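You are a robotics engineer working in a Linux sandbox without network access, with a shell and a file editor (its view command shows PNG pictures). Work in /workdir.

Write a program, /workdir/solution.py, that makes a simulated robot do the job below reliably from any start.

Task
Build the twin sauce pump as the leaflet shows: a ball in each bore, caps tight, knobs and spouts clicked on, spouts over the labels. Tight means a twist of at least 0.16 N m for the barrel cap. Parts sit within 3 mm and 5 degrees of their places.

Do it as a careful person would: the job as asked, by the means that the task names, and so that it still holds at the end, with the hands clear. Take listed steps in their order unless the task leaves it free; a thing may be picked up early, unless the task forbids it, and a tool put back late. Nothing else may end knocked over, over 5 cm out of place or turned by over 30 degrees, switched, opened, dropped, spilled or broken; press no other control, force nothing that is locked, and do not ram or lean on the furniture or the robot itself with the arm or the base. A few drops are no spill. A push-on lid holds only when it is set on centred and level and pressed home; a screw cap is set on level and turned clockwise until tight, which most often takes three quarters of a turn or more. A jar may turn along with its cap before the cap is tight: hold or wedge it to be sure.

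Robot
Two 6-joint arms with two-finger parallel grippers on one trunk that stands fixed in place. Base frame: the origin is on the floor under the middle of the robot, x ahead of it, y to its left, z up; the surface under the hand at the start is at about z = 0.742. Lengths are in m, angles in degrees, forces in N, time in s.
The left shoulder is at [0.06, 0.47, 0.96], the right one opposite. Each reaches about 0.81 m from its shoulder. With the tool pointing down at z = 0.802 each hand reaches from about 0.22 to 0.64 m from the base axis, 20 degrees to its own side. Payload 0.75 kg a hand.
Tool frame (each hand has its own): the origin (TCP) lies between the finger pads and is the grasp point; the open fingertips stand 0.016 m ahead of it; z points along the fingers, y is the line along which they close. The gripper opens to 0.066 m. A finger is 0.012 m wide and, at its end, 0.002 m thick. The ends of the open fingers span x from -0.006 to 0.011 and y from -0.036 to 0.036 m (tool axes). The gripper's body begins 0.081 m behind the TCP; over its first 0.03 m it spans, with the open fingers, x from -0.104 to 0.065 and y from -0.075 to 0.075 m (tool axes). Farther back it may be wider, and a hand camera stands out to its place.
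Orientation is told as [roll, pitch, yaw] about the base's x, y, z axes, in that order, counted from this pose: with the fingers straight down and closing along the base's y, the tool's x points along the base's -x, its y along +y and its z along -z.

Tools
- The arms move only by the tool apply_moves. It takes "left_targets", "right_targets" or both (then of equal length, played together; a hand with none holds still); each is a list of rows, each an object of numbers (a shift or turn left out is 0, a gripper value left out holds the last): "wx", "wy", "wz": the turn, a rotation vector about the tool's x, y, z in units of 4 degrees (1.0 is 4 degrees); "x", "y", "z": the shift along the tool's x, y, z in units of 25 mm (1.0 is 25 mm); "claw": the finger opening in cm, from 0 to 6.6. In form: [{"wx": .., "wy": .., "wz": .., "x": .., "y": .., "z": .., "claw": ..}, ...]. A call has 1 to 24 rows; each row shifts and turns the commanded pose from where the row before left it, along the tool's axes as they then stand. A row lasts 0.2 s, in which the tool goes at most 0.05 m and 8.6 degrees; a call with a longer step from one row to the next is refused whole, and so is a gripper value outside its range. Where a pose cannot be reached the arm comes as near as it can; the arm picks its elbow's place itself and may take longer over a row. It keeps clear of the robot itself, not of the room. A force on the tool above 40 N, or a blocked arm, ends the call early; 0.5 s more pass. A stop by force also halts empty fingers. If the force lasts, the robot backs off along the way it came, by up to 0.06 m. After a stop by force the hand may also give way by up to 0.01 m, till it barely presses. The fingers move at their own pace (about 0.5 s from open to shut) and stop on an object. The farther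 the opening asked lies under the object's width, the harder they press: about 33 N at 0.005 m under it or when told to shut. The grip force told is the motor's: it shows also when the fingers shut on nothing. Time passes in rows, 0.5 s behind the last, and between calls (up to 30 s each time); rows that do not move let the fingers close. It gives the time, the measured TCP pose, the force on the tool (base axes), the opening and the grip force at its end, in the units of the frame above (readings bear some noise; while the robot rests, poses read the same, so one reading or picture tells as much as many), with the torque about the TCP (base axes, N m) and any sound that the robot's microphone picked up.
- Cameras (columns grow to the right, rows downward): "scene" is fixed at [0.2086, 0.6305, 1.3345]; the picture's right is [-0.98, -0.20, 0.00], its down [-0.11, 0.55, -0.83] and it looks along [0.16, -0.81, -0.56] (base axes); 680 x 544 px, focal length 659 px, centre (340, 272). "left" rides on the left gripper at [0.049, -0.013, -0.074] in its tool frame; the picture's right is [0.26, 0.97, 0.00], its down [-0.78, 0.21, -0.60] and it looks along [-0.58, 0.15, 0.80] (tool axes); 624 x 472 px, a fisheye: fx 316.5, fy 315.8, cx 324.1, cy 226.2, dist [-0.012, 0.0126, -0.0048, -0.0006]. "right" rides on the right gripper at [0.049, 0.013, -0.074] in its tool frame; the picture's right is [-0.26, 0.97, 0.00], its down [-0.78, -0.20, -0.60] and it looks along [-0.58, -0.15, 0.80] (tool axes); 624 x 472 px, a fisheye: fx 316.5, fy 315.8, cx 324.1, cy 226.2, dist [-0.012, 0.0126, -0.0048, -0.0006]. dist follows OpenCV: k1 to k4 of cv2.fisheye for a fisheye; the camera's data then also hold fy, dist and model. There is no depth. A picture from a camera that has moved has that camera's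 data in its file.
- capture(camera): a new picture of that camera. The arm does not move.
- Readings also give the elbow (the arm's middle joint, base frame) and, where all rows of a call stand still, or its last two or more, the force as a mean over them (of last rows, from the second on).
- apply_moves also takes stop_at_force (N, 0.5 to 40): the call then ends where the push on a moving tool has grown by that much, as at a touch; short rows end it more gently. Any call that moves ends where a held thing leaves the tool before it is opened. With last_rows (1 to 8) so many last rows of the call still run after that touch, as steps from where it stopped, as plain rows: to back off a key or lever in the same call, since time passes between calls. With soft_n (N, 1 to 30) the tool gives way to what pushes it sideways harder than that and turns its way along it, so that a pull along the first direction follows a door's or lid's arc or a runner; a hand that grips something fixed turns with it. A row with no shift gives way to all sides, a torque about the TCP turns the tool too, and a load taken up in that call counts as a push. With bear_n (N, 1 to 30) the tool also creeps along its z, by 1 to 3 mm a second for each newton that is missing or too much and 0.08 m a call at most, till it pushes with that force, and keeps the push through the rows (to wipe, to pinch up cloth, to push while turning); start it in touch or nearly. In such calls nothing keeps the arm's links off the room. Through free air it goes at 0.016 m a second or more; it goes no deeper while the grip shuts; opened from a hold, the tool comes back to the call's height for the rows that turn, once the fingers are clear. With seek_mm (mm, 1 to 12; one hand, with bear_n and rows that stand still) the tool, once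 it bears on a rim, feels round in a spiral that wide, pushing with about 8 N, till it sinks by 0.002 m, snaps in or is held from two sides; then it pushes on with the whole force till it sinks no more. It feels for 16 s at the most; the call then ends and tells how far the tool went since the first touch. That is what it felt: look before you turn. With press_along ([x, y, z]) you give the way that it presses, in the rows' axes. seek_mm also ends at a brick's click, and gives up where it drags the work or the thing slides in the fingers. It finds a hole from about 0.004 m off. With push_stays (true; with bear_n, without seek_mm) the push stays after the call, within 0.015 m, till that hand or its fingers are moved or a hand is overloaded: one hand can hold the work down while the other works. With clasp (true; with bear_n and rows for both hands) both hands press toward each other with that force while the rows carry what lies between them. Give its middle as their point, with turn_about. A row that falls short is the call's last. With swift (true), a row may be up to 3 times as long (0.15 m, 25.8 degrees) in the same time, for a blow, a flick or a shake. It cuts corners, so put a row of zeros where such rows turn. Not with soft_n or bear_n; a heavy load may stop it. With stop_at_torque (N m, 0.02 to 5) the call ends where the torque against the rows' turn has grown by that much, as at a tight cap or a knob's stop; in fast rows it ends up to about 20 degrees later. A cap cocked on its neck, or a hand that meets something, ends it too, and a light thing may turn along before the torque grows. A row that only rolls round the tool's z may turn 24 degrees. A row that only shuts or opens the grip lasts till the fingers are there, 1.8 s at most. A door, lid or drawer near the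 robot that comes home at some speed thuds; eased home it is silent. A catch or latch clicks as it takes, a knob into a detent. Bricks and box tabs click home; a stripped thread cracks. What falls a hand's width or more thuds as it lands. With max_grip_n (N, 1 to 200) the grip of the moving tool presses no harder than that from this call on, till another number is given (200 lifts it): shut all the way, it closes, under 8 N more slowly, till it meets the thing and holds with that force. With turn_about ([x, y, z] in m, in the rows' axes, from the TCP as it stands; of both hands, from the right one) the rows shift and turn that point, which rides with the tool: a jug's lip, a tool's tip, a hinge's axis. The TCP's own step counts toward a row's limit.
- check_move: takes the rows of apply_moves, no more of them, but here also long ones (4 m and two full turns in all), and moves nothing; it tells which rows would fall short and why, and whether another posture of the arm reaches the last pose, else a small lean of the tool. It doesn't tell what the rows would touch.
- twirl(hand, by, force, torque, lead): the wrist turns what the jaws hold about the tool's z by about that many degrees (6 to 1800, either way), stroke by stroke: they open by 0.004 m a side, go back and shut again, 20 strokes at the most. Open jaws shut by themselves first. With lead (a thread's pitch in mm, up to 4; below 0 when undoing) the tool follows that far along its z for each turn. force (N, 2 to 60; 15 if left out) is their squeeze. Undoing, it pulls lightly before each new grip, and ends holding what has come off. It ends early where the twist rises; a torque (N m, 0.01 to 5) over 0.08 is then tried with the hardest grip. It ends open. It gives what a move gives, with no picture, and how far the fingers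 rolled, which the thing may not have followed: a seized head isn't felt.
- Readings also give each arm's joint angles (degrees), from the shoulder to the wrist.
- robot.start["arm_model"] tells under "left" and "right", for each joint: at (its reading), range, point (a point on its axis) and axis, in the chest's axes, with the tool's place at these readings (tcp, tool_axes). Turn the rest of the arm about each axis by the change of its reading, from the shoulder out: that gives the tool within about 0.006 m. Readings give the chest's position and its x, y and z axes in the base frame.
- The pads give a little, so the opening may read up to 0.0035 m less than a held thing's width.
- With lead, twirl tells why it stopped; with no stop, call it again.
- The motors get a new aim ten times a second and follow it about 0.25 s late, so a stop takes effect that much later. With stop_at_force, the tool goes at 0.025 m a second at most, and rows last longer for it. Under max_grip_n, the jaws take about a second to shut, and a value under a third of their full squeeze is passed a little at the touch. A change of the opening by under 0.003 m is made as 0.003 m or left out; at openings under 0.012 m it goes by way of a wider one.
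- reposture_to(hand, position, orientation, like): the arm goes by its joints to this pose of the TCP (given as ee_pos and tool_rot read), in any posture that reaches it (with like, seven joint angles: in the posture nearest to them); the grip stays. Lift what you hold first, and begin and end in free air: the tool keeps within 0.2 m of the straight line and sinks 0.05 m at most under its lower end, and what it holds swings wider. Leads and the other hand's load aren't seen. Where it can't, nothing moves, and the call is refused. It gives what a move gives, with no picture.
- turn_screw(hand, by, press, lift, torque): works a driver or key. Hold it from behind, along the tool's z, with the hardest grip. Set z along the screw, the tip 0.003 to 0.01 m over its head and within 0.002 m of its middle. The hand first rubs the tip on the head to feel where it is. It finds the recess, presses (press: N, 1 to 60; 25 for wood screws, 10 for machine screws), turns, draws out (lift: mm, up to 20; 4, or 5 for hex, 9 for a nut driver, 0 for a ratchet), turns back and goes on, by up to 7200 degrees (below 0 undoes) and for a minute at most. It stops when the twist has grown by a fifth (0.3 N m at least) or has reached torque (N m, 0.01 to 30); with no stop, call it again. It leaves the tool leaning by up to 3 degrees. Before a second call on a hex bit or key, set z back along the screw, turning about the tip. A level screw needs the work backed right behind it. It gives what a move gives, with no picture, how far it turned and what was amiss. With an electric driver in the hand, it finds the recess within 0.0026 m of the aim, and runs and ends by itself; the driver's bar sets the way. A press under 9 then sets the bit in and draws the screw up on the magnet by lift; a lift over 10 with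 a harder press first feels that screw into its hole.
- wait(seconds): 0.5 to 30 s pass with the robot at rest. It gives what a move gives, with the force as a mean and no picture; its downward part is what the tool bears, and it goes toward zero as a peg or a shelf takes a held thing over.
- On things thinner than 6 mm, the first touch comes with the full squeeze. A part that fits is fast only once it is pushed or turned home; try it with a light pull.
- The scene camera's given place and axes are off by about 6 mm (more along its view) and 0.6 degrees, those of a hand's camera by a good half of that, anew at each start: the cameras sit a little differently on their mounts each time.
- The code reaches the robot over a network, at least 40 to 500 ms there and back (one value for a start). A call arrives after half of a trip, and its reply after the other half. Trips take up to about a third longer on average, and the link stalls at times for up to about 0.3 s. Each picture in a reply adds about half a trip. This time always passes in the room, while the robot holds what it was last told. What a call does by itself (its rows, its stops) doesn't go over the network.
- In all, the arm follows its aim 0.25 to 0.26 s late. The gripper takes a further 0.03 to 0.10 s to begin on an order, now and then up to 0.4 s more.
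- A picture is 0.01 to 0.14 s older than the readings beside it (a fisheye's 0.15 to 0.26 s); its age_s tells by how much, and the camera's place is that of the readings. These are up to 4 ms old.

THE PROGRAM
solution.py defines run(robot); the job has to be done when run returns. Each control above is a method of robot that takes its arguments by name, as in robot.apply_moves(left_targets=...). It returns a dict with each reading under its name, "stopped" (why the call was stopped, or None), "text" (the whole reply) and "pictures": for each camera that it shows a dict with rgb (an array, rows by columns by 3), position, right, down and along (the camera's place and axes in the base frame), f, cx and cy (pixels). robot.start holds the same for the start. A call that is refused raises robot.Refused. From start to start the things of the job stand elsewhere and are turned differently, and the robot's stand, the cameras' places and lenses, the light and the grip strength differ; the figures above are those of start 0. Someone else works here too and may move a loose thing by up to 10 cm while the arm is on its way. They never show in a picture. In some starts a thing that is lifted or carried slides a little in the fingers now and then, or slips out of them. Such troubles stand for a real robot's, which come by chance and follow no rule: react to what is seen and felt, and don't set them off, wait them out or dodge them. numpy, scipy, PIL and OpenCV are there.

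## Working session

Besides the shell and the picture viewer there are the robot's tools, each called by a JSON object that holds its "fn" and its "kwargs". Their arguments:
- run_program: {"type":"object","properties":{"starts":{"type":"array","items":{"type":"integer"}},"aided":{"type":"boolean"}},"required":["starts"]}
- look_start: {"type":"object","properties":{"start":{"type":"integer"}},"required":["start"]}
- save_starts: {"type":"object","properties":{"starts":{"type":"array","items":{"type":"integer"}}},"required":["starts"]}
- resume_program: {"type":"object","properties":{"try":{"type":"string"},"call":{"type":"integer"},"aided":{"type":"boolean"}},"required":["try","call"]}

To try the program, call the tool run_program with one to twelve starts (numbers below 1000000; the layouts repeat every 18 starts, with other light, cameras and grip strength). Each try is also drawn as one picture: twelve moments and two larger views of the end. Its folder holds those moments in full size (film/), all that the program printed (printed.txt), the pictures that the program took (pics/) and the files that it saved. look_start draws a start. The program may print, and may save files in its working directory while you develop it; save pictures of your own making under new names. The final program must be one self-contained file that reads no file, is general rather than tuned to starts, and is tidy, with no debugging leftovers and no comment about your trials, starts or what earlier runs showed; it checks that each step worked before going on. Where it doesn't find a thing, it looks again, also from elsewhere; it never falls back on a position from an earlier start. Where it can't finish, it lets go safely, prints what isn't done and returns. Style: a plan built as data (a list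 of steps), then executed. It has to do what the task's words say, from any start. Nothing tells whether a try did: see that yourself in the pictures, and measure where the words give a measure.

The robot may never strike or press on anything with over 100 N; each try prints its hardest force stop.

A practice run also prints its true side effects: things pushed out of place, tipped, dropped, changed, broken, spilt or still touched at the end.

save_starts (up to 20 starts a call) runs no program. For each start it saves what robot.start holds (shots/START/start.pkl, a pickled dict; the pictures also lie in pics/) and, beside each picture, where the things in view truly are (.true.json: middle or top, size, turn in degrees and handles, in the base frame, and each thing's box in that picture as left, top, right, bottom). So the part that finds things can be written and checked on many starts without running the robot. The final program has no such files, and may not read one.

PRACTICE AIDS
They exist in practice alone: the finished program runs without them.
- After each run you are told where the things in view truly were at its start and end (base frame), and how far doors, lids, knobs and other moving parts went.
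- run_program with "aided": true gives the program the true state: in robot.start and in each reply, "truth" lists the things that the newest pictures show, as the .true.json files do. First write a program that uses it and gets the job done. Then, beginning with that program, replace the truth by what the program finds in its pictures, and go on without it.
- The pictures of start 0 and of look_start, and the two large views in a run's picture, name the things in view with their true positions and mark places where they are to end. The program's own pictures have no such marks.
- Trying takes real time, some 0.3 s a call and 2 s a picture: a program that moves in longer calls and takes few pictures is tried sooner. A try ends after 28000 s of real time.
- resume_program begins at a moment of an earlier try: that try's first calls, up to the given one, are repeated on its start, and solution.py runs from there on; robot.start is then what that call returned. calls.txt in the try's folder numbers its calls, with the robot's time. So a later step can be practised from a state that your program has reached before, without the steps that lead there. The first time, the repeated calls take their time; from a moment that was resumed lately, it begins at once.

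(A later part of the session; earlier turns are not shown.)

```bash
cd /workdir; cat src/g_grips.py
```

```text
# ---------------------------------------------------------------------------------------------
# Choosing how to hold a part and where to put it down on the way
# ---------------------------------------------------------------------------------------------

HEADINGS = np.arange(0, 360, 15) * DEG
SUMS = np.add.outer(range(len(HEADINGS)), range(len(HEADINGS))) % len(HEADINGS)
LEANS = np.array([0, 10, -10, 18, -18, 26, -26, 33, -33, 40, -40, 46, 52]) * DEG
OVER = 36 * MM              # the pads look at a part from this far above its top
RELAY_COST = 4              # what it counts to put a part down and take it anew
TIPPING_TILT = 54 * DEG     # from here a loosely held part can be rolled onto its foot


@dataclass(eq=False)
class Part:
    kind: Kind
    pose: np.ndarray
    tumbled: bool = False       # it may lie in any way
    sure: bool = False          # two searches have found it at this place
    built: bool = False

    @property
    def place(self):
        return placed(self.pose, self.kind.grip * Z)

    @property
    def middle(self):
        return placed(self.pose, self.kind.shape.middle)

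    @property
    def tilt(self):
        return angle(self.pose[:3, 2], Z)

    @property
    def lying(self):
        return self.tilt > 25 * DEG

    @property
    def top(self):
        return placed(self.pose, self.kind.shape.skin)[:, 2].max()


@dataclass
class Move:
    """A way for an arm to take a part and to bring it to a pose."""
    cost: float
    arm: Arm = None
    taking: np.ndarray = None       # the tool's poses
    setting: np.ndarray = None


def cheapest(moves):
    return min(moves, key=lambda move: move.cost, default=Move(np.inf))


def gape(kind, beside=6 * MM):
    return min(kind.width + 2 * beside * (0.7 if kind is BALL else 1), WIDEST)


def strain(lean, cant=0.0):
    """What it counts to lean the hand along its heading, and to cant it sideways."""
    return (lean / (24 * DEG)) ** 2 + (cant / (12 * DEG)) ** 2


def effort(arm, room, kind, tool, rise):
    """How awkward it is to hold a part at a tool pose and to rise from there; inf if it is impossible."""
    joints = arm.joints_for(tool)
    slack = min(arm.slack(tool), arm.slack(raised(tool, rise)))
    if slack < 0 or fingers_at(tool, gape(kind))[:, 2].min() < -1 * MM:
        return np.inf
    clearance = min(room.clearance(tool, gape(kind)), room.clearance(raised(tool, rise), gape(kind, 15 * MM)) - 2 * MM)
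    if clearance < -6 * MM:
        return np.inf
    shortfalls = (12 - clearance / MM) / 6, (3 - clearance / MM) / 1.5, (12 - slack / DEG) / 12, (52 - joints[2] / DEG) / 16
    return np.square(np.maximum(shortfalls, 0)).sum() + np.abs(joints[[3, 5]]) @ [0.3, 0.1]


class Site:
    """A place to take a part from or to bring it to. Its frame lies where the pads hold the part."""

    def __init__(self, room, kind, frame, rise, part=None):
        self.room, self.kind, self.frame, self.rise, self.part = room, kind, frame, rise, part
        cants = [0, 11, -11] if kind is BALL else [0, 14, -14, 20, -20, 26, -26] if part and part.lying else [0]
        self.slants = sorted(((lean, cant * DEG) for lean in LEANS for cant in cants), key=lambda slant: strain(*slant))
        self.known = {}

    @classmethod
    def of(cls, room, part, rise=0):
        axis = part.pose[:3, 2]
        axes = turn(np.arctan2(-axis[1], -axis[0]) * Z) if part.lying else part.pose[:3, :3]
        return cls(room, part.kind, pose(part.place, axes), max(rise, part.top + OVER - part.place[2]), part)

    @classmethod
    def finest(cls, room, part, arms):
        """The site of a loose part. Where a round one is hard to get at, the headings in between are tried too."""
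        site = cls.of(room, part)
        if part.kind is SPOUT or part.lying or site.easiest(arms).cost < RELAY_COST:
            return site
        others = [cls.of(room, replace(part, pose=part.pose @ spun(share * HEADINGS[1] * Z))) for share in (1 / 3, 2 / 3)]
        return min([site] + others, key=lambda site: site.easiest(arms).cost)

    def tool(self, index, lean, cant=0.0):
        slanted = spun(HEADINGS[index % len(HEADINGS)] * Z) @ spun(cant * X) @ pointing(np.zeros(3), 0, lean)
        return self.frame @ slanted @ pose(-HOLD)

    def misfit(self, tool):
        """0 where the jaws meet the part squarely on its round sides and pass it freely on their way down."""
        if self.part is None or (self.kind is not SPOUT and not self.part.lying):
            return 0
        if abs(tool[:3, 1] @ self.part.pose[:3, 2]) > np.sin(6.5 * DEG):
            return np.inf
        swept = np.vstack([fingers_at(raised(tool, lift), gape(self.kind, 5.5 * MM)) for lift in np.arange(0, 40, 5) * MM])
        gap = self.kind.shape.gap(placed(inverse(self.part.pose), swept))
        return max(3 - gap / (1.5 * MM), 0) ** 2 if gap > 1 * MM else np.inf

    def efforts(self, arm, lean, cant=0.0):
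        """The effort of a grip with this slant, for each heading."""
        if (arm, lean, cant) not in self.known:
            tools = [self.tool(k, lean, cant) for k in range(len(HEADINGS))]
            efforts = [effort(arm, self.room, self.kind, tool, self.rise) for tool in tools]
            self.known[arm, lean, cant] = np.array([cost + self.misfit(tool) if cost < np.inf else cost
                                                    for tool, cost in zip(tools, efforts)])
        return self.known[arm, lean, cant]

    def easiest(self, arms):
        """The easiest grip."""
        best = Move(np.inf)
        for slant in self.slants:
            for arm in arms:
                if strain(*slant) < best.cost:
                    efforts = self.efforts(arm, *slant)
                    best = cheapest([best, Move(strain(*slant) + efforts.min(), arm, self.tool(efforts.argmin(), *slant))])
        return best


def carries(arms, start, end, turns=range(len(HEADINGS)), bound=np.inf):
    """The easiest way from one site to another for each turn about the vertical, as far as it matters."""
    moves = [Move(np.inf)] * len(HEADINGS)
    for slant in start.slants:
        for arm in arms:
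            limit = min(bound, RELAY_COST / 4 + min(moves[k].cost for k in turns)) - strain(*slant)
            if limit <= 0 or start.efforts(arm, *slant).min() >= limit:
                continue
            costs = strain(*slant) + start.efforts(arm, *slant)[:, None] + end.efforts(arm, *slant)[SUMS]
            for k in turns:
                first = costs[:, k].argmin()
                if costs[first, k] < moves[k].cost:
                    moves[k] = Move(costs[first, k], arm, start.tool(first, *slant), end.tool(first + k, *slant))
    return moves


def direct(arms, start, end):
    """The easiest way from one site to another in one grip. A ball may be turned over on the way."""
    if start.kind is BALL:
        grips = [(start.easiest([arm]), end.easiest([arm])) for arm in arms]
        return cheapest(replace(first, cost=first.cost + last.cost, setting=last.taking) for first, last in grips)
    return cheapest(carries(arms, start, end, [0]) if start.kind is SPOUT else carries(arms, start, end))


def relay(arms, start, spots, onward):
    """The first leg of the easiest way by one of the spots; onward gives a spot's cost for each turn."""
    best = Move(np.inf)
    for spot in spots:
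        moves = carries(arms, start, spot, bound=best.cost - RELAY_COST)
        if cheapest(moves).cost < np.inf:
            best = cheapest([best] + [replace(move, cost=move.cost + RELAY_COST + rest) for move, rest in zip(moves, onward(spot))])
    return best


def onward_to(arms, end):
    def costs(spot):
        moves = carries(arms, spot, end)
        return [moves[-k].cost if end.kind is SPOUT else cheapest(moves).cost for k in range(len(HEADINGS))]
    return costs


def righting(arms, start, spots, onward):
    """The easiest way to take a lying part and to put it down tipped up far enough. Its turn there is chance."""
    tilt = start.part.tilt
    change, moves = min(tilt, np.clip(tilt - TIPPING_TILT, 60 * DEG, 90 * DEG)), {spot: Move(np.inf) for spot in spots}
    for first, sign in ((0, 1), (len(HEADINGS) // 2, -1)):
        for lean in LEANS[np.abs(LEANS - sign * change / 2) < 16 * DEG]:
            other = lean - sign * change
            for arm in arms:
                taking = start.efforts(arm, lean)[first] + ((lean + other) / (20 * DEG)) ** 2
                for spot in spots:
                    if taking < moves[spot].cost:
                        costs = taking + spot.efforts(arm, other)
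                        move = Move(costs.min(), arm, start.tool(first, lean), spot.tool(costs.argmin(), other))
                        moves[spot] = cheapest([moves[spot], move])
    best = Move(np.inf)
    for spot in sorted(spots, key=lambda spot: moves[spot].cost):
        if moves[spot].cost < best.cost:
            best = cheapest([best, replace(moves[spot], cost=moves[spot].cost + np.minimum(onward(spot), 8).mean())])
    return best


def onward_to_righting(arms):
    return lambda spot: np.min([spot.efforts(arm, 40 * DEG) for arm in arms], axis=0) + 3


def longest_stroke(arms, site):
    """The arm, the lean and the headings (as indices, clockwise) with which a cap is best turned."""
    best = (np.inf, None, 0, [])
    for lean in LEANS:
        for arm in arms:
            if strain(lean) >= best[0]:
                continue
            efforts = site.efforts(arm, lean)
            joints = [arm.joints_for(site.tool(k, lean)) for k in range(len(HEADINGS))]
            for first in np.flatnonzero(efforts < np.inf):
                stroke = [first]
                while len(stroke) < 22:
                    here, following = stroke[-1], (stroke[-1] - 1) % len(HEADINGS)
                    if efforts[following] == np.inf or np.abs(joints[following] - joints[here]).max() > 40 * DEG:
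                        break
                    stroke.append(following)
                    cost = strain(lean) + efforts[stroke].max() + 16 / (len(stroke) - 1)
                    if cost < best[0]:
                        best = (cost, arm, lean, list(stroke))
    return best[1:]
```

```bash
cd /workdir; cat src/h_station.py
```

```text
# ---------------------------------------------------------------------------------------------
# The station as the robot knows it
# ---------------------------------------------------------------------------------------------

HOLDER_X, HOLDER_Y, STAND_TOP, HOLDER_TOP = 120 * MM, 245 * MM, 12 * MM, 33 * MM
HOLDERS = [(HOLDER_X, side * HOLDER_Y, 19 * MM, HOLDER_TOP) for side in (-1, 1)]
HOLDER_SHAPE = Shape(cores=[post(12, 28, 19, x / MM, y / MM) for x, y, _, _ in HOLDERS])
# The two stands, and the next station's cups and leaflet.
FIXED_BLOCKS = [(0.122, 0.195, 0.023, 0.073, STAND_TOP), (0.122, -0.195, 0.023, 0.073, STAND_TOP),
                (0, -0.6, 0.155, 0.258, 0.08), (0.4, -0.7, 0.213, 0.3, LEAFLET_TOP)]
ON_TABLE = (GRID[..., 0] > -0.215) & (np.abs(GRID[..., 1]) < 0.322)
SPOTS = np.array([(x, y, 0) for x in np.arange(-0.15, 0.07, 0.015) for y in np.arange(-0.255, 0.26, 0.015)])
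TRUNK_FRONT, TRUNK_TOP = 0.123, -0.128      # the edge of the robot's own platform, from a shoulder
# Poses of the left hand (the right one mirrors them). Lookouts: x, y in the base frame, heading,
# lean. Pump views: heading from the line of the arm, lean, roll, distance. Survey: x, y on the mat.
LOOKOUTS = [(0.30, 0.13, -10, 10), (0.36, 0.10, -35, 18), (0.28, 0.04, 0, 25), (0.38, 0.22, -50, 15)]
PUMP_VIEWS = [(0, 20, 0, 0.28), (25, 25, 0, 0.26), (55, 30, 0, 0.26), (30, 20, -60, 0.24), (0, 15, -80, 0.24),
              (0, 45, 0, 0.30), (-35, 30, 0, 0.24), (-10, 20, 70, 0.24), (0, 5, 0, 0.22)]
SURVEY = [(-0.14, 0.08), (-0.14, 0.24), (0.02, 0.26), (0.17, 0.25), (0.17, 0.08)]
MOST_SEARCHES = 12


class Station:
    """The two arms, the parts and the free room between them."""

    def __init__(self, robot):
        self.arms = [Arm(robot, name) for name in ("left", "right")]
        self.pump = pose()
        self.parts = [Part(PLUNGER, pose((x, y, STAND_TOP))) for x, y, _, _ in HOLDERS]
        self.leaflet = (-0.3, 0.3)
        self.working = None         # the arm that is over the table
        self.searches = 0

    def room(self, *without, planned=()):
        """The room as it is but for some parts, and with some that are yet to be built in."""
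        parts = [part for part in [*self.parts, *planned] if part not in without]
        posts = HOLDERS + PUMP.posts(self.pump) + [post for part in parts for post in part.kind.shape.posts(part.pose)]
        plate = (*self.pump[:2, 3], 0.056, 0.09, 0.006)
        shoulder = max((arm.base for arm in self.arms if arm.sightings), key=lambda base: base[0])
        trunk = (shoulder[0] - 0.2, 0, 0.2 + TRUNK_FRONT, 1, shoulder[2] + TRUNK_TOP)
        return Room(posts, FIXED_BLOCKS + [plate, trunk], self.leaflet)

    def spots(self, room, kind, height, count=12):
        """Free places on the mat where a part may be put down, spread as widely as they go."""
        gaps = room.gaps(SPOTS) - (62 * MM if kind is SPOUT else kind.width / 2 + 24 * MM)
        free = SPOTS[gaps >= min(0, np.sort(gaps)[-4])]
        chosen = [free[np.linalg.norm(free - [-0.1, 0, 0], axis=1).argmin()]]
        while len(chosen) < min(count, len(free)):
            chosen.append(free[np.linalg.norm(free[:, None] - chosen, axis=2).min(1).argmax()])
        return [Site(room, kind, pose(place + height * Z), kind.height + OVER - height) for place in chosen]

    # Moving about

    def park(self, arm):
        rest = pointing(arm.base * [1, 1, 0] + [0.21, -arm.side * 0.05, 0.28], 0)
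        if len(arm.sightings):
            arm.travel(self.room().route(arm, rest))
        else:
            arm.travel(arm.swing(arm.joints, arm.joints_for(rest)))

    def go(self, arm, goal, held=None):
        """Moves a hand through free air, with the other one out of its way."""
        if self.working not in (None, arm):
            self.park(self.working)
        self.working = arm
        load = placed(arm.load, held.kind.shape.skin) if held else None
        arm.travel(self.room(held).route(arm, goal, load), rest=3)

    def vantage(self, arm, target, distance, heading, lean=0.0, roll=0.0):
        """A free pose that looks at the target, leaning as little more as needed; or None."""
        room = self.room()
        for more in np.arange(0, 45, 5) * DEG:
            goal = arm.facing(target, distance, heading, lean + more, roll)
            if arm.slack(goal) > 2 * DEG and room.clearance(goal, arm.opening) > 0.02 and placed(goal, PAD)[2] > 0.04:
                return goal
        return None

    def peer(self, target, distance, lean=0.0):
        """A picture of the target by the arm that gets there best, or None."""
        for arm in sorted(self.arms, key=lambda arm: np.linalg.norm(arm.base - target) - 0.1 * (arm is self.working)):
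            for heading in (arm.heading(target), 0):
                goal = self.vantage(arm, target, distance, heading, lean)
                if goal is not None:
                    self.go(arm, goal)
                    return arm.look()
        return None

    def peer_down(self, target, distance):
        """A picture from straight above the target, or None."""
        room, moves = self.room(), []
        for arm in self.arms:
            for heading in HEADINGS:
                goal = arm.facing(target, distance, heading, 0)
                goal = pose(target, aligning(placed(goal, arm.mount()[:3, 3]) - target, Z)) @ pose(-target) @ goal
                if arm.slack(goal) > 2 * DEG and room.clearance(goal, arm.opening) > 0.015:
                    moves.append(Move(np.abs(arm.joints_for(goal) - arm.wish).max() + 3 * (arm is not self.working), arm, goal))
        move = cheapest(moves)
        if move.arm:
            self.go(move.arm, move.taking)
            return move.arm.look()
        return None

    # Calibrating

    def sight_pump(self, arm, view, guess, spread):
        view.locate(arm.tool_at(view.joints), arm.mount())
        fit = fit_shape(PUMP, guess, [view], spread, (10, 8, 6, 4, 3, 2, 2))
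        if fit.match < 0.72 or fit.count < 280:
            return False
        arm.sightings.append((view.joints, view.camera, fit))
        arm.calibrate()
        return True

    def find_pump(self, arm):
        """Finds the hand's fingers and then the pump, from lookouts high above the table."""
        views = []
        for x, y, heading, lean in LOOKOUTS:
            goal = pointing([x, arm.side * y, 0.27], arm.side * heading * DEG, lean * DEG)
            arm.travel(arm.swing(arm.joints, arm.joints_for(goal)), rest=3)
            views.append(arm.look())
            if len(views) < 2:
                continue
            arm.fingers = fit_fingers([arm.first_picture] + [view.picture for view in views], arm.nominal_mount)
            arm.errors[12:18] = between(arm.fingers.pose, pose())
            found = []
            for view in views:
                view.locate(view.tool, arm.mount())
                found.append((*find_labels(view, np.array([0.4, 0, 0.005]), 0.22, np.arange(-14, 15, 2) * DEG), view))
            for merit, guess, view in sorted(found, key=lambda entry: -entry[0]):
                if arm.fingers.match > 0.6 and merit > 0.2 and self.sight_pump(arm, view, guess, spread_of(20, 6)):
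                    return
        raise Trouble(f"the {arm.name} camera does not find the pump")

    def calibrate(self, arm):
        """Looks at the pump from many sides, and then over the arm's half of the mat."""
        self.find_pump(arm)
        self.working, views = arm, []
        middle = 30 * MM * Z
        wishes = [(middle, distance, arm.heading(middle) + arm.side * heading * DEG, lean * DEG, arm.side * roll * DEG)
                  for heading, lean, roll, distance in PUMP_VIEWS]
        wishes += [(np.array([x, arm.side * y, 0]), 0.33, -arm.side * 10 * DEG) for x, y in SURVEY]
        for wish in wishes:
            goal = self.vantage(arm, *wish)
            if goal is None:
                continue
            self.go(arm, goal)
            views.append(arm.look())
            guess = pose()
            if len(arm.sightings) < 4:
                merit, found = find_labels(views[-1], np.array([-0.047, 0, 0.005]), 0.05, np.arange(-8, 9, 2) * DEG)
                guess = found if merit > 0.3 else guess
            self.sight_pump(arm, views[-1], guess, spread_of(12, 4))
        if len(arm.sightings) < 5:
            raise Trouble(f"the {arm.name} camera does not see the pump well enough")
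        for view in views:
            view.locate(arm.tool_at(view.joints), arm.mount())
        self.park(arm)
        self.working = None
        return views

    # Keeping track of things

    def search(self, kinds, views, tumbled=False, besides=()):
        """The likeliest parts of these kinds on the free table (a kind for each part), with their likeness."""
        room = self.room(planned=besides)
        free = ON_TABLE & (np.array([room.gaps(row) for row in GRID]) > 4 * MM)
        candidates = []
        for kind in dict.fromkeys(kinds):
            anyhow, shape = tumbled or kind is SPOUT, kind.shape
            count, reach, spacing = (4, 0.55 * shape.span + 3 * MM, 3 * MM) if anyhow else (7, 0.4 * kind.width + 3 * MM, 1.5 * MM)
            if kind is BALL:
                count, spacing = 7, 1.5 * MM
            for place in likely_places(kind, views, free, len(kinds) + 4):
                seen_in = best_views(views, place + kind.width / 2 * Z, 0.7 * shape.span, count)
                guesses = [pose(place) @ rest for rest in kind.rests[:None if anyhow else 1]]
                (merit, frame), = locate(kind, guesses, seen_in, reach, spacing)
                candidates.append((merit, Part(kind, frame, anyhow)))
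        wanted, found = list(kinds), []
        for merit, part in sorted(candidates, key=lambda candidate: -candidate[0]):
            apart = all(np.hypot(*(part.middle - other.middle)[:2]) > (part.kind.width + other.kind.width) / 2 for _, other in found)
            clear = room.gaps(np.array([part.middle, part.place]) * [1, 1, 0]).min() > min(0.4 * part.kind.width, 10 * MM)
            if part.kind in wanted and apart and clear:
                wanted.remove(part.kind)
                found.append((merit, part))
        return found

    def survey(self, kinds):
        """Calibrates the arms, and finds the leaflet and the loose parts."""
        self.park(self.arms[1])
        views = [view for arm in self.arms for view in self.calibrate(arm)]
        self.leaflet = find_leaflet(views)
        for looks in (("red", "yellow"), ("dark", "light"), ("shiny",)):
            self.parts += [part for _, part in self.search([kind for kind in kinds if kind.look in looks], views)]

    def seek(self, kind, near, tumbled):
        """Looks for a part that is not where it was thought to be: near that place, then all over the table.

        A find counts once a close look bears it out, or if it lies at that very place again.
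        """
        self.searches += 1
        if self.searches > MOST_SEARCHES:
            raise Trouble(f"it is no use to look for the {kind.name} again")
        for arm in self.arms:
            arm.jaws(WIDEST)
        views, doubtful = [], []
        close = [near * [1, 1, 0] + shift for shift in 0.07 * np.array([X, Y, -X, -Y])]
        halves = [[np.array([x, side * y, 0]) for x, y in SURVEY] for side in sorted((1, -1), key=lambda side: -side * near[1])]
        for targets, distance, least in ((close, 0.24, 0.45), (halves[0], 0.3, 0.45), (halves[1], 0.3, 0.25)):
            views += filter(None, [self.peer(target, distance) for target in targets])
            for _ in range(3):
                found = self.search([kind], views, tumbled, besides=doubtful) if views else []
                if not found or found[0][0] < least:
                    break
                part = found[0][1]
                self.parts.append(part)
                view = self.peer(part.middle, 0.15) or self.peer(part.middle, 0.21)
                part.sure = np.linalg.norm(part.middle - near) < 8 * MM
                if (view and self.sight(part, view)) or part.sure:
                    return
                doubtful.append(self.parts.pop())
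        raise Trouble(f"a {kind.name} is not to be found")

    def others(self, part):
        """The shapes that may hide a part, or the pump if no part is named."""
        fixed = [(HOLDER_SHAPE, pose())] + ([(PUMP, self.pump)] if part else [])
        return fixed + [(other.kind.shape, other.pose) for other in self.parts if other is not part]

    def sight(self, part, view):
        """Measures a part that stands free in a close picture; tells whether it is there."""
        kind, shape, others = part.kind, part.kind.shape, self.others(part)
        if kind is BALL:
            (merit, frame), = locate(kind, [part.pose], [view], 14 * MM, 0.5 * MM)
            part.pose = frame if merit > 0.5 else part.pose
            return merit > 0.5

        def share(fit):
            """The match, lessened where much of the outline is hidden."""
            return fit.match * min(1, fit.count / (0.5 * len(shape.outline(placed(inverse(fit.pose), view.eye))[0])))

        guesses = [part.pose] + [pose(part.middle * [1, 1, 0]) @ rest for rest in kind.rests if part.tumbled]
        if shape.ragged:
            guesses = [frame for merit, frame in locate(kind, guesses, [view], 14 * MM, 1 * MM) if merit > 0.25]
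        elif part.tumbled or kind is not PLUNGER:
            guesses = [part.pose] + [frame for _, frame in locate(kind, guesses, [view], 24 * MM, 2 * MM, 10 if part.tumbled else 4)]
        spread = spread_of((2, 2, 1), (5, 5, 8 if part.tumbled else 0.01))
        fit = max((fit_shape(shape, guess, [view], spread_about(guess, pose(placed(guess, shape.middle)), spread),
                             (8, 6, 4, 3, 2, 2), others) for guess in guesses), key=share, default=None)
        if fit is None or share(fit) < (0.3 if kind is PLUNGER else 0.5):
            return False
        part.pose = fit.pose
        if part.tilt < 9 * DEG:
            spread = spread_of((2, 2, 0.5), (0.1, 0.1, 3 if kind is SPOUT else 0.01))
            part.pose = fit_shape(shape, levelled(part.pose, shape.middle), [view], spread, (3, 2, 2), others).pose
        return True

    def move_pump(self, frame):
        """Notes a new pose of the pump and of all that is built in."""
        frame = raised(levelled(frame), -frame[2, 3])
        for part in self.parts:
            if part.built:
                part.pose = frame @ inverse(self.pump) @ part.pose
        self.pump = frame

    def track_pump(self, view):
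        """Follows the pump, which stands loose on the mat; tells whether the picture shows it."""
        others = self.others(None)
        fit = fit_shape(PUMP, self.pump, [view], spread_of((3, 3, 0.3), (0.1, 0.1, 2)), (6, 4, 3, 2, 2), others)
        if fit.count < 150:
            return False
        if fit.match < 0.5:
            _, labelled = find_labels(view, self.pump[:3, 3], 0.18, np.arange(-30, 31, 2) * DEG)
            guesses = [self.pump @ pose(shift) for shift in 8 * MM * np.array([X, Y, -X, -Y])] + [labelled] * (labelled is not None)
            fit = max((fit_shape(PUMP, guess, [view], spread_of((8, 8, 4), (1, 1, 3)), (10, 8, 6, 4, 3, 2, 2), others)
                       for guess in guesses), key=lambda fit: fit.match * (fit.count >= 150))
            if fit.match < 0.5:
                return False
        self.move_pump(fit.pose)
        return True

    def track_by(self, part, view):
        """Follows the pump by a part that is built in, where a picture shows little else."""
        expected = part.pose
        self.sight(part, view)
        shift, part.pose = (part.pose - expected)[:3, 3], expected
        self.move_pump(pose(shift) @ self.pump)

    def review_pump(self):
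        """Steps back to see where the pump stands now."""
        for distance, lean in ((0.27, 10), (0.3, 30)):
            view = self.peer(placed(self.pump, 30 * MM * Z), distance, lean * DEG)
            if view and self.track_pump(view):
                return
```

```bash
cd /workdir; sed -n 1,290p src/i_builder.py
```

```text
# ---------------------------------------------------------------------------------------------
# Building
# ---------------------------------------------------------------------------------------------

HOVER = 26 * MM             # a part waits this far above the place where it first touches
CARRY = 55 * MM             # a part is lifted this high before it is carried off
RETRY_OFFSETS = np.array([(0, 0, 0), (0, 0, 0), (0, 0.8, 0), (0, -0.8, 0), (0.8, 0, 0), (-0.8, 0, 0)]) * MM
# How a part may have slid or hinged in the fingers, along and about the tool's axes.
SLIPS = [np.zeros(6)] + [sign * spread_of(*slip) for sign in (-1, 1) for slip in
                         (((5, 0, 0), 0), ((0, 0, 5), 0), ((0, 0, 12), 0), (0, (0, 8, 0)), (0, (0, 18, 0)))]
SPOUT_TURNS = np.array([0, 7, -7, 14, -14, 21, -21, 30, -30]) * DEG
HELD_FORCES, TOP_FORCES = (8, 12, 16, 19, 22, 24, 24), (5, 10, 15, 19, 22, 25, 27)
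SCREW_FORCE = 11
PITCH = 3 * MM
# Twists on a cap as the wrist reads them (N m), with up to 0.15 of its own friction in them.
FREE_TWIST, FIRM_TWIST, HARD_TWIST = 0.2, 0.31, 0.42


@dataclass(frozen=True)
class Seat:
    """A part's place on the pump, with the heights of its foot there."""
    kind: Kind
    x: float
    y: float
    entries: tuple      # where it has to find a hole or a rod
    rest: float         # where it comes to rest when it is set on
    home: float         # where it is in the end
    base: "Seat" = None     # the seat of a loose part that it comes to lie on

    def pose(self, height):
        return pose(np.array([self.x, self.y, height]) * MM)


class Builder:
    """Takes the parts, builds them in and checks them."""

    def __init__(self, robot):
        self.station = Station(robot)
        self.arms = self.station.arms
        self.held = self.bound_for = None       # the part in the jaws, and the seat that it is fetched for
        self.seated = {}            # the part on each seat
        self.fastened = set()
        self.doubted = set()        # seats that need another look

    # Handling a part

    def grasp(self, arm, part, tool):
        """Comes down round a part from above and shuts the jaws on it."""
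        kind = part.kind
        arm.jaws(gape(kind))
        arm.approach(raised(tool, part.top + 8 * MM - part.place[2]), HOLD, 10 * MM)
        arm.lower(tool, HOLD, 9 * MM, 7 * MM)
        if arm.height(HOLD) > placed(tool, HOLD)[2] + (2.5 if kind is BALL else 4.5) * MM:
            raise Trouble(f"the fingers do not get down beside the {kind.name}")
        self.shut(arm, part)

    def shut(self, arm, part):
        arm.jaws(0, part.kind.squeeze)
        if not self.holds(arm, part):
            raise Trouble(f"the jaws miss the {part.kind.name}")
        load = inverse(arm.tool) @ part.pose
        arm.load = pose(-placed(load, part.kind.grip * Z)[1] * Y) @ load

    def holds(self, arm, part):
        return -4 * MM < arm.opening - part.kind.width < 2 * MM

    def take(self, arm, part, grip):
        """Looks at a part and takes it; False if it lies so differently that the grip has to be chosen anew."""
        expected = part.pose
        arm.jaws(gape(part.kind, 15 * MM))
        self.station.go(arm, raised(expected @ grip, part.top + OVER - part.place[2]))
        if not self.station.sight(part, arm.look()) and not part.sure:
            self.station.parts.remove(part)
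            self.station.seek(part.kind, part.middle, part.tumbled)
            return False
        change = between(expected @ grip, part.pose @ grip)
        if np.linalg.norm(change[:3]) > 6 * MM or np.linalg.norm(change[3:]) > 7 * DEG:
            return False
        part.sure = False
        self.grasp(arm, part, part.pose @ grip)
        self.held = part
        arm.rise(arm.load[:3, 3], CARRY + part.pose[2, 3])
        return True

    def measure(self, arm, part, base=None):
        """Finds in a picture how the held part sits in the fingers, where the pump is and whether a base is on it."""
        kind, station, view = part.kind, self.station, arm.look()
        if not self.holds(arm, part):
            raise Trouble(f"the {kind.name} has slipped")
        if kind is not BALL:
            frame, hold = arm.tool @ arm.load, arm.tool @ pose(HOLD)

            def fitted(guess, spread, reaches):
                return fit_shape(kind.shape, guess, [view], spread_about(guess, hold, spread), reaches, station.others(part))

            guesses = [hold @ nudge(slip) @ inverse(hold) @ frame for slip in SLIPS]
            guesses += [frame @ spun(by * Z) for by in SPOUT_TURNS[1:] if kind is SPOUT]
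            guesses += [frame @ pose(by * MM * Z) for by in (20, 30, 40) if kind is PLUNGER]
            kept = fitted(frame, spread_of((1.2, 0.3, 0.8), (0.5, 1.5, 1.5)), (5, 4, 3, 2, 2))
            slid = max((fitted(guess, spread_of((2.5, 0.4, 2.5), (0.7, 5, 4)), (10, 8, 6, 4, 3, 2, 2)) for guess in guesses),
                       key=lambda fit: fit.match)
            fit = slid if slid.match > kept.match + (0.25 if kind.shape.ragged else 0.1) else kept
            if fit.match < 0.4:
                raise Trouble(f"the {kind.name} sits askew in the fingers")
            arm.load = inverse(arm.tool) @ fit.pose
        lay, part.pose = part.pose, arm.tool @ arm.load
        station.track_pump(view)
        if base and self.sits(base, base.home, view) is False:
            self.doubted.add(base)
        part.pose = lay

    def hover(self, arm, part, goal, base=None):
        """Carries the held part to a pose and measures it there."""
        self.station.go(arm, goal @ inverse(arm.load), part)
        self.measure(arm, part, base)

    def release(self, arm, part, top):
        """Opens the jaws and lifts them clear of what reaches up to the top."""
        arm.jaws(gape(part.kind, 5 * MM))
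        self.held = arm.load = None
        arm.rise(HOLD, top + OVER - 8 * MM)

    def put_down(self, arm, part, goal):
        """Puts the held part on the table. One that is still tilted is rolled onto its foot."""
        kind, tilt = part.kind, angle(goal[:3, 2], Z)
        goal = kind.grounded(levelled(goal, kind.grip * Z) if tilt < 15 * DEG else goal)
        self.hover(arm, part, raised(goal, 35 * MM))
        tool, foot = goal @ inverse(arm.load), arm.load[:3, 3]
        arm.approach(raised(tool, 8 * MM), foot)
        arm.lower(raised(tool, -1 * MM), foot, 5 * MM, 4 * MM, steered=False)
        part.pose = arm.tool @ arm.load
        if 15 * DEG < tilt < TIPPING_TILT + 12 * DEG:
            self.roll_up(arm, part)
        part.pose, part.tumbled = kind.grounded(part.pose), part.tumbled or tilt > 15 * DEG
        self.release(arm, part, part.top)

    def roll_up(self, arm, part):
        """Loosens the grip till the part hinges in it, and leads it over its rim onto its foot."""
        up = part.pose[:3, 2]
        hinge = unit(np.cross(up, Z))
        rim = part.pose[:3, 3] + part.kind.width / 2 * np.cross(up, hinge)
        arm.jaws(0, 4)
        start = arm.tool_at(arm.wish)
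        reach = placed(arm.tool, HOLD) - rim
        turns = np.linspace(0, part.tilt - 8 * DEG, 10)[1:]
        arm.follow([arm.joints_for(pose(turn(hinge * by) @ reach - reach - MM * Z) @ start) for by in turns], rest=1)
        part.pose = pose(rim) @ spun(hinge * part.tilt) @ pose(-rim) @ part.pose

    def set_aside(self, arm, part):
        """Lifts the held part clear and puts it back on the table where it was, or else upright on a free spot."""
        kind, room, foot = part.kind, self.station.room(part), arm.load[:3, 3]
        arm.rise(foot, max(arm.height(foot), room.summit(placed(arm.tool, foot), kind.width / 2) + HOVER))
        goals = [spot.frame @ spun(heading * Z) for spot in self.station.spots(room, kind, 0) for heading in HEADINGS]
        goals += [part.pose] if abs((kind.grounded(part.pose) - part.pose)[2, 3]) < 6 * MM else []
        costs = [effort(arm, room, kind, goal @ inverse(arm.load), 35 * MM) + 5 * np.linalg.norm((goal - part.pose)[:3, 3])
                 for goal in goals]
        if min(costs) == np.inf:
            raise Trouble(f"there is no place to put the {kind.name}")
        self.put_down(arm, part, goals[np.argmin(costs)])

    def let_go(self, arm):
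        """Sets down whatever is in the jaws right where it is, opens them and lifts them clear."""
        if self.held and arm.opening > 3 * MM:
            with suppress(Trouble):
                arm.lower(raised(arm.tool_at(arm.wish), 8 * MM - arm.height(HOLD)), HOLD, 8 * MM, 3 * MM, 6 * MM, steered=False)
        self.held = arm.load = None
        arm.jaws(min(max(arm.opening + 12 * MM, 30 * MM), WIDEST))
        place = placed(arm.tool, HOLD)
        arm.rise(HOLD, max(place[2], self.station.room().summit(place, 30 * MM) + OVER))

    def recover(self):
        """After trouble, gets the hand empty and clear, and finds the pump and a lost part again."""
        station, arm, seat = self.station, self.station.working, self.bound_for
        if arm is None:
            return
        if arm.force:
            arm.bear(HOLD, 0)
        if self.held and self.holds(arm, self.held):
            with suppress(Trouble):
                self.set_aside(arm, self.held)
        place, lost = placed(arm.tool, HOLD), self.held
        if lost:
            station.parts.remove(lost)
        self.let_go(arm)
        station.review_pump()
        if lost and seat and np.hypot(*(place - placed(station.pump @ seat.pose(0), 0 * Z))[:2]) < 25 * MM:
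            station.parts.append(lost)
            self.seat(lost, seat, seat.pose(seat.rest))
            if self.confirm(seat, seat.home if lost.kind is BALL else seat.rest):
                return
            station.parts.remove(self.seated.pop(seat))
        if lost:
            station.seek(lost.kind, place, tumbled=True)

    # Getting a part to the pump

    def loose(self, seat):
        """The loose parts that fit a seat, those on its own side first."""
        parts = [part for part in self.station.parts if part.kind is seat.kind and not part.built]
        return sorted(parts, key=lambda part: -part.place[1] * seat.y)

    def site(self, room, seat):
        part = Part(seat.kind, self.station.pump @ seat.pose(seat.rest))
        return Site.of(room, part, (seat.entries[0] - seat.rest) * MM + HOVER)

    def next_move(self, part, seat):
        """The move that brings a part to its seat or nearer to that, and whether it is the last one."""
        room, kind = self.station.room(part), part.kind
        start, end = Site.finest(room, part, self.arms), self.site(room, seat)
        if part.lying:
            spots = self.station.spots(room, kind, np.hypot(kind.grip, kind.width / 2))
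            move, onward = righting(self.arms, start, spots, onward_to(self.arms, end)), onward_to_righting(self.arms)
        else:
            spots = self.station.spots(room, kind, kind.grip)
            move, onward = direct(self.arms, start, end), onward_to(self.arms, end)
        best = cheapest([move, relay(self.arms, start, spots, onward)]) if move.cost > RELAY_COST + 1.5 else move
        return best, best is move and not part.lying

    def carry_out(self, part, move):
        """Takes the part as the move says; gives the pose that it is to go to, or None."""
        grip = inverse(part.pose) @ move.taking
        if not self.take(move.arm, part, grip):
            return None
        goal = move.setting @ inverse(grip)
        if part.kind is BALL:
            upright = levelled(goal, BALL.grip * Z)
            move.arm.load, goal = move.arm.load @ inverse(goal) @ upright, upright
        return goal

    def fetch(self, seat):
        """Takes a part so that it can go to the seat, by way of the table where that is needed."""
        part = None
        for _ in range(10):
            if not self.loose(seat):
                self.station.seek(seat.kind, self.station.pump[:3, 3], tumbled=True)
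            for part in sorted(self.loose(seat), key=lambda other: other is not part):
                move, last = self.next_move(part, seat)
                if move.cost < np.inf:
                    break
            else:
                raise Trouble(f"no hand gets at the {seat.kind.name}")
            goal = self.carry_out(part, move)
            if goal is not None and last:
                return move.arm, part, inverse(self.station.pump) @ goal
            if goal is not None:
                self.put_down(move.arm, part, goal)
        raise Trouble(f"the {seat.kind.name} does not come to hand")

    def slide_on(self, arm, part, seat, on_pump):
        """Lowers the held part from above its seat; tells whether it has gone on."""
        foot, arm.snapped = arm.load[:3, 3], False

        def tool(height):
            return raised(self.station.pump @ on_pump, (max(height, seat.rest) - seat.rest) * MM) @ inverse(arm.load)

        arm.approach(tool(seat.entries[0] + 3), foot, 5 * MM)
        if all(arm.lower(tool(entry + 3), foot, 12 * MM, 6 * MM) and arm.lower(tool(entry - 4), foot, 3.5 * MM, 4 * MM)
               for entry in seat.entries):
            arm.lower(tool(seat.rest), foot, 12 * MM, 5 * MM, steered=False)
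        if part.kind is BALL or arm.height(foot) > (seat.rest + 4) * MM:
            return self.holds(arm, part) and arm.height(foot) < (seat.rest + 4) * MM
        self.measure(arm, part)
        frame = arm.tool @ arm.load
        return frame[2, 3] < (seat.rest + 4.5) * MM and angle(frame[:3, 2], Z) < 8 * DEG

    def insert(self, seat):
        """Fetches a part and lowers it onto its seat; the hand still holds it there."""
        station, base = self.station, seat.base
        if base and (base in self.doubted or base not in self.seated):
            self.set_on(base)
            base = None
        self.bound_for = seat
        arm, part, on_pump = self.fetch(seat)
        for offset in RETRY_OFFSETS:
            self.hover(arm, part, raised(station.pump @ on_pump, (seat.entries[0] - seat.rest) * MM + HOVER), base)
            if base in self.doubted:
                raise Trouble(f"the {base.kind.name} is not seen on its rod")
            if effort(arm, station.room(part), part.kind, station.pump @ on_pump @ inverse(arm.load), 0) == np.inf:
                break
            if self.slide_on(arm, part, seat, pose(offset) @ on_pump):
                self.seat(part, seat, on_pump)
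                return arm, part
            arm.rise(arm.load[:3, 3], seat.entries[0] * MM + HOVER)
        raise Trouble(f"the {seat.kind.name} does not go on")

    def seat(self, part, seat, on_pump):
        part.pose, part.built, part.tumbled = self.station.pump @ on_pump, True, False
        self.seated[seat], self.held, self.bound_for = part, None, None
```

```bash
cd /workdir; sed -n 291,540p src/i_builder.py; cat src/j_plan.py
```

```text
    def column(self, seat):
        """The height of all that stands on a seat's place."""
        return max(seat.entries[0] * MM, self.seated[seat].top)

    def skew(self, seat):
        """How far a spout points aside from its label."""
        return abs(yaw(inverse(self.station.pump) @ self.seated[seat].pose)) if seat.kind is SPOUT else 0

    # Fastening

    def press(self, arm, seat, point, forces):
        """Presses straight down, harder and harder, till the part snaps in or the fingers slide on it."""
        start = arm.tool
        for force in forces:
            if not arm.snapped and arm.height(point) > placed(start, point)[2] - 3.5 * MM:
                arm.steer(start, point)
                arm.bear(point, force)
        arm.bear(point, 0)
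        if arm.snapped:
            self.fastened.add(seat)
            self.seated[seat].pose[2, 3] = seat.home * MM

    def press_held(self, arm, seat):
        """Presses the held part home and lets go of it."""
        part = self.seated[seat]
        if part.kind is SPOUT:
            self.square(arm, part)
        self.press(arm, seat, arm.load[:3, 3], HELD_FORCES)
        self.release(arm, part, self.column(seat))

    def press_on_top(self, seat):
        """Presses a part home with the low edges of the fingertips, one on each side of its middle."""
        part = self.seated[seat]
        top, opening = (21 * MM, 20 * MM) if part.kind is SPOUT else (part.kind.height, 12 * MM)
        site = Site(self.station.room(part), part.kind, part.pose @ pose((top + 5 * MM) * Z), 40 * MM)
        headings = (0, len(HEADINGS) // 2) if part.kind is SPOUT else range(len(HEADINGS))
        move = cheapest(Move(strain(lean) + site.efforts(arm, lean)[k], arm, site.tool(k, lean))
                        for lean in LEANS[1:9] for arm in self.arms for k in headings)
        if move.cost == np.inf:
            raise Trouble(f"no hand gets on top of the {part.kind.name}")
        arm, edge = move.arm, min(np.array(FINGER_TIP[:2]) * MM, key=lambda corner: placed(move.taking, corner)[2])
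        goal = pose(placed(part.pose, top * Z) - placed(move.taking, edge)) @ move.taking
        self.station.go(arm, raised(goal, 40 * MM))
        arm.jaws(opening)
        arm.snapped = False
        arm.approach(raised(goal, 5 * MM), edge, 10 * MM)
        arm.lower(raised(goal, -3 * MM), edge, 4 * MM, 4 * MM, steered=False)
        self.press(arm, seat, edge, TOP_FORCES)
        arm.rise(HOLD, self.column(seat) + OVER)

    def retake(self, seat):
        """Takes hold of a part that lies loose on its seat; gives the arm."""
        station, part = self.station, self.seated[seat]
        move = direct(self.arms, Site.of(station.room(part), part), self.site(station.room(part), seat))
        if move.cost == np.inf:
            raise Trouble(f"no hand gets at the {part.kind.name}")
        move.arm.jaws(gape(part.kind))
        station.go(move.arm, raised(move.taking, part.top + OVER - part.place[2]))
        self.grasp(move.arm, part, move.taking)
        move.arm.snapped = False
        return move.arm

    def square(self, arm, part):
        """Turns the held spout on its outlet till it is square with the pump."""
        for _ in range(4):
            skew = yaw(inverse(self.station.pump) @ arm.tool @ arm.load)
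            if abs(skew) < 1.5 * DEG:
                return
            arm.swivel(arm.load[:3, 3], -skew)
            self.measure(arm, part)

    def stroke(self, arm, axis, span):
        """Turns the held cap clockwise under a push; gives how far it turned and whether it came tight."""
        arm.bear(HOLD, SCREW_FORCE)
        centre, turned, twists = arm.tool, 0, [FREE_TWIST]
        while turned < span - DEG:
            step = min(span - turned, (15 if twists[-1] < FREE_TWIST else 5) * DEG)
            if np.hypot(*(placed(arm.tool, axis) - placed(centre, axis))[:2]) > 2 * MM:
                arm.steer(swivelled(centre, axis, -turned), axis)
            arm.swivel(axis, -step, max(0, placed(arm.tool_at(arm.wish), axis)[2] - arm.height(axis)))
            turned += step
            twists.append(arm.torque)
            if twists[-1] > HARD_TWIST or min(twists[-3:]) > FIRM_TWIST:
                arm.swivel(axis, twists[-1] / STIFFNESS[5])
                return turned, True
        return turned, False

    def tighten(self, seat):
        """Screws a cap down stroke by stroke, till it is tight."""
        station, part = self.station, self.seated[seat]
        over = self.column(seat) + 15 * MM - part.place[2]
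        site = Site.of(station.room(part), part, over)
        arm, lean, indices = longest_stroke(self.arms, site)
        if arm is None:
            raise Trouble(f"no hand can turn the {part.kind.name}")
        axis = HOLD if lean else HOLD * Z       # an upright hand turns by its last joint alone
        first = pose(axes=site.tool(indices[0], lean)[:3, :3]) @ pose(-axis)
        arm.jaws(gape(part.kind, 8 * MM))
        station.go(arm, raised(pose(part.place) @ first, over))
        total = 0
        while total < 1200 * DEG:
            view = arm.look()
            station.track_pump(view)
            station.track_by(part, view)
            self.grasp(arm, part, pose(part.place) @ first)
            turned, tight = self.stroke(arm, axis, (len(indices) - 1) * HEADINGS[1])
            total += turned
            part.pose[2, 3] = max(seat.home * MM, part.pose[2, 3] - turned / (2 * np.pi) * PITCH)
            arm.bear(HOLD, 0)
            arm.jaws(gape(part.kind, 8 * MM))
            arm.load = None
            if tight:
                arm.rise(HOLD, self.column(seat) + 20 * MM)
                self.fastened.add(seat)
                return
            lifted = raised(pose(part.place) @ first, 18 * MM)
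            backs = np.linspace(-turned, 0, int(turned / HEADINGS[1]) + 2)
            arm.follow([arm.joints_for(swivelled(lifted, axis, by)) for by in backs], rest=3)
        raise Trouble(f"the {part.kind.name} does not get tight")

    # Checking

    def inspect(self, seat, height):
        """Pictures of a seat: first from where the hand is, then from other sides."""
        station, place = self.station, placed(self.station.pump @ seat.pose(height), seat.kind.shape.middle)
        if seat.kind is BALL:
            yield from filter(None, (station.peer_down(place, distance) for distance in (0.2, 0.23)))
            return
        if station.working:
            yield station.working.look()
        yield from filter(None, (station.peer(place, 0.2, lean * DEG) for lean in (10, 30)))

    def sits(self, seat, height, view):
        """Whether the picture shows the part on its seat at this height; None if the seat is hidden."""
        part, guess = self.seated[seat], self.station.pump @ seat.pose(height)
        if part.kind is BALL:
            rim = (BARREL_TOP, 15) if seat.x == BARREL_X else (OUTLET_TOP, 10.2)
            return ball_in_bore(view, self.station.pump @ seat.pose(0), *np.array(rim) * MM)
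        others = self.station.others(part)
        fit = max((fit_shape(part.kind.shape, guess @ spun(by * Z), [view], spread_of((1, 1, 2), (1, 1, 4)), (8, 6, 4, 3, 2, 2), others)
                   for by in (SPOUT_TURNS if part.kind is SPOUT else [0])), key=lambda fit: fit.match)
        if fit.count < 30:
            return None
        if fit.match < 0.45 or fit.pose[2, 3] > guess[2, 3] + (3 if seat in self.fastened else 5) * MM:
            return False
        if part.kind is SPOUT and np.linalg.inv(fit.firmness)[5, 5] > (0.85 * DEG) ** 2:
            return None
        part.pose = guess @ spun(yaw(inverse(guess) @ fit.pose) * Z) if part.kind is SPOUT else guess
        return True

    def confirm(self, seat, height):
        """Looks, from several sides if need be, whether the part is on its seat at this height."""
        believed = seat in self.fastened
        for view in self.inspect(seat, height):
            self.station.track_pump(view)
            verdict = self.sits(seat, height, view)
            if verdict:
                return True
            believed &= verdict is None
        return believed

    def check(self, seat, height):
        """Makes sure of a seat. A part that isn't seen there counts as loose again; a fastened one the second time."""
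        station, part = self.station, self.seated[seat]
        doubted = seat in self.doubted
        self.doubted.discard(seat)
        if self.confirm(seat, height):
            return
        if part.kind is BALL:
            try:
                station.seek(BALL, part.middle, tumbled=False)
            except Trouble:
                return          # it is nowhere else, so it is in the bore
            station.parts.remove(self.seated.pop(seat))
        elif seat in self.fastened and not doubted:
            self.doubted.add(seat)
        else:
            self.fastened.discard(seat)
            self.seated.pop(seat).built = False
        raise Trouble(f"the {part.kind.name} is not seen in its place")

    # The steps

    def get_ready(self, seats):
        self.station.survey([seat.kind for seat in seats if seat.kind is not PLUNGER])

    def make_room(self, seats):
        """Brings forward the parts that the pump will hem in once it has grown."""
        station = self.station
        planned = [Part(seat.kind, station.pump @ seat.pose(seat.home)) for seat in seats]
        for part in [part for part in station.parts if not part.built and part.kind is not PLUNGER]:
            last = max(k for k, seat in enumerate(seats) if seat.kind is part.kind)
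            for _ in range(3):
                if part not in station.parts:
                    break
                start = Site.finest(station.room(part), part, self.arms)
                later = station.room(part, *[other for other in station.parts if other.kind is PLUNGER], planned=planned[:last])
                if Site.of(later, part).easiest(self.arms).cost <= start.easiest(self.arms).cost + RELAY_COST:
                    break
                spots = station.spots(station.room(part, planned=planned[:last]), part.kind, part.kind.grip)
                move = relay(self.arms, start, spots, onward_to(self.arms, self.site(later, seats[last])))
                goal = self.carry_out(part, move) if move.cost < np.inf else None
                if goal is not None:
                    self.put_down(move.arm, part, goal)

    def set_on(self, seat):
        if seat not in self.seated:
            arm, part = self.insert(seat)
            self.release(arm, part, self.column(seat))
        self.check(seat, seat.home)

    def click_on(self, seat):
        if seat not in self.seated:
            self.press_held(self.insert(seat)[0], seat)
        if seat not in self.fastened:
            self.check(seat, seat.rest)
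            if self.skew(seat) > 2 * DEG:
                self.press_held(self.retake(seat), seat)
        if seat not in self.fastened:
            self.press_on_top(seat)
        self.check(seat, seat.home)
        if seat not in self.fastened:
            raise Trouble(f"the {seat.kind.name} does not click")
        if self.skew(seat) > 5 * DEG:
            print(f"The {seat.kind.name} has clicked on {self.skew(seat) / DEG:.0f} degrees askew.")

    def screw_on(self, seat):
        if seat not in self.seated:
            arm, part = self.insert(seat)
            self.release(arm, part, self.column(seat))
            self.check(seat, seat.rest)
        if seat not in self.fastened:
            self.tighten(seat)
        if not self.confirm(seat, seat.home):
            self.fastened.remove(seat)
            self.check(seat, seat.rest)
            raise Trouble(f"the {seat.kind.name} is not screwed down")

    def finish(self, _):
        if self.station.working:
            self.station.park(self.station.working)


# ---------------------------------------------------------------------------------------------
# The plan, in the leaflet's order
# ---------------------------------------------------------------------------------------------

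SIDES = {"red": SIDE_Y, "yellow": -SIDE_Y}      # ketchup and mustard
ROD_TOP = 152.0
BALL_SEATS = [Seat(BALL, x, y, (rim + 2,), rim + 2, 12) for y in SIDES.values()
              for x, rim in ((BARREL_X, BARREL_TOP), (OUTLET_X, OUTLET_TOP))]
SPOUT_SEATS = [Seat(SPOUT, OUTLET_X, y, (OUTLET_TOP,), 40, 38) for y in SIDES.values()]
PLUNGER_SEATS = [Seat(PLUNGER, BARREL_X, y, (BARREL_TOP,), 30, 30) for y in SIDES.values()]
CAP_SEATS = [Seat(CAPS[colour], BARREL_X, y, (ROD_TOP, BARREL_TOP + 2), 80, 74) for colour, y in SIDES.items()]
SPRING_SEATS = [Seat(SPRING, BARREL_X, y, (ROD_TOP,), 91, 91) for y in SIDES.values()]
COLLAR_SEATS = [Seat(COLLARS[colour], BARREL_X, y, (ROD_TOP,), 127, 127, spring)
                for (colour, y), spring in zip(SIDES.items(), SPRING_SEATS)]
KNOB_SEATS = [Seat(KNOB, BARREL_X, collar.y, (ROD_TOP,), 144, 143, collar) for collar in COLLAR_SEATS]
TALL_SEATS = PLUNGER_SEATS + CAP_SEATS + SPRING_SEATS + COLLAR_SEATS + KNOB_SEATS
SEATS = BALL_SEATS + SPOUT_SEATS + TALL_SEATS


def steps_for(verb, action, seats):
    return [(f"{verb} the {seat.kind.name} at x = {seat.x:.0f}, y = {seat.y:.0f} mm", action, seat) for seat in seats]


PLAN = [
    ("find the pump and the parts", Builder.get_ready, SEATS),
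    *steps_for("put in", Builder.set_on, BALL_SEATS),
    *steps_for("click on", Builder.click_on, SPOUT_SEATS),
    ("bring forward the parts behind the pump", Builder.make_room, TALL_SEATS),
    *steps_for("put in", Builder.set_on, PLUNGER_SEATS),
    *steps_for("screw on", Builder.screw_on, CAP_SEATS),
    *steps_for("put on", Builder.set_on, SPRING_SEATS + COLLAR_SEATS),
    *steps_for("click on", Builder.click_on, KNOB_SEATS),
    ("take the hands away", Builder.finish, SEATS),
]
ATTEMPTS = 6


def carry_through(builder, step):
    """Does a step, anew after trouble; tells whether it worked."""
    text, action, subject = step
    for _ in range(ATTEMPTS):
        try:
            action(builder, subject)
            return True
        except Exception as trouble:
            print(f"Trouble with '{text}': {trouble}")
        try:
            builder.recover()
        except Exception as trouble:
            print(f"Trouble in backing off: {trouble}")
    return False


def run(robot):
    builder = Builder(robot)
    for number, step in enumerate(PLAN):
        if not carry_through(builder, step):
            carry_through(builder, PLAN[-1])
            print("Not done:", "; ".join(text for text, _, _ in PLAN[number:-1]))
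            return
    print("The pump is built.")
```

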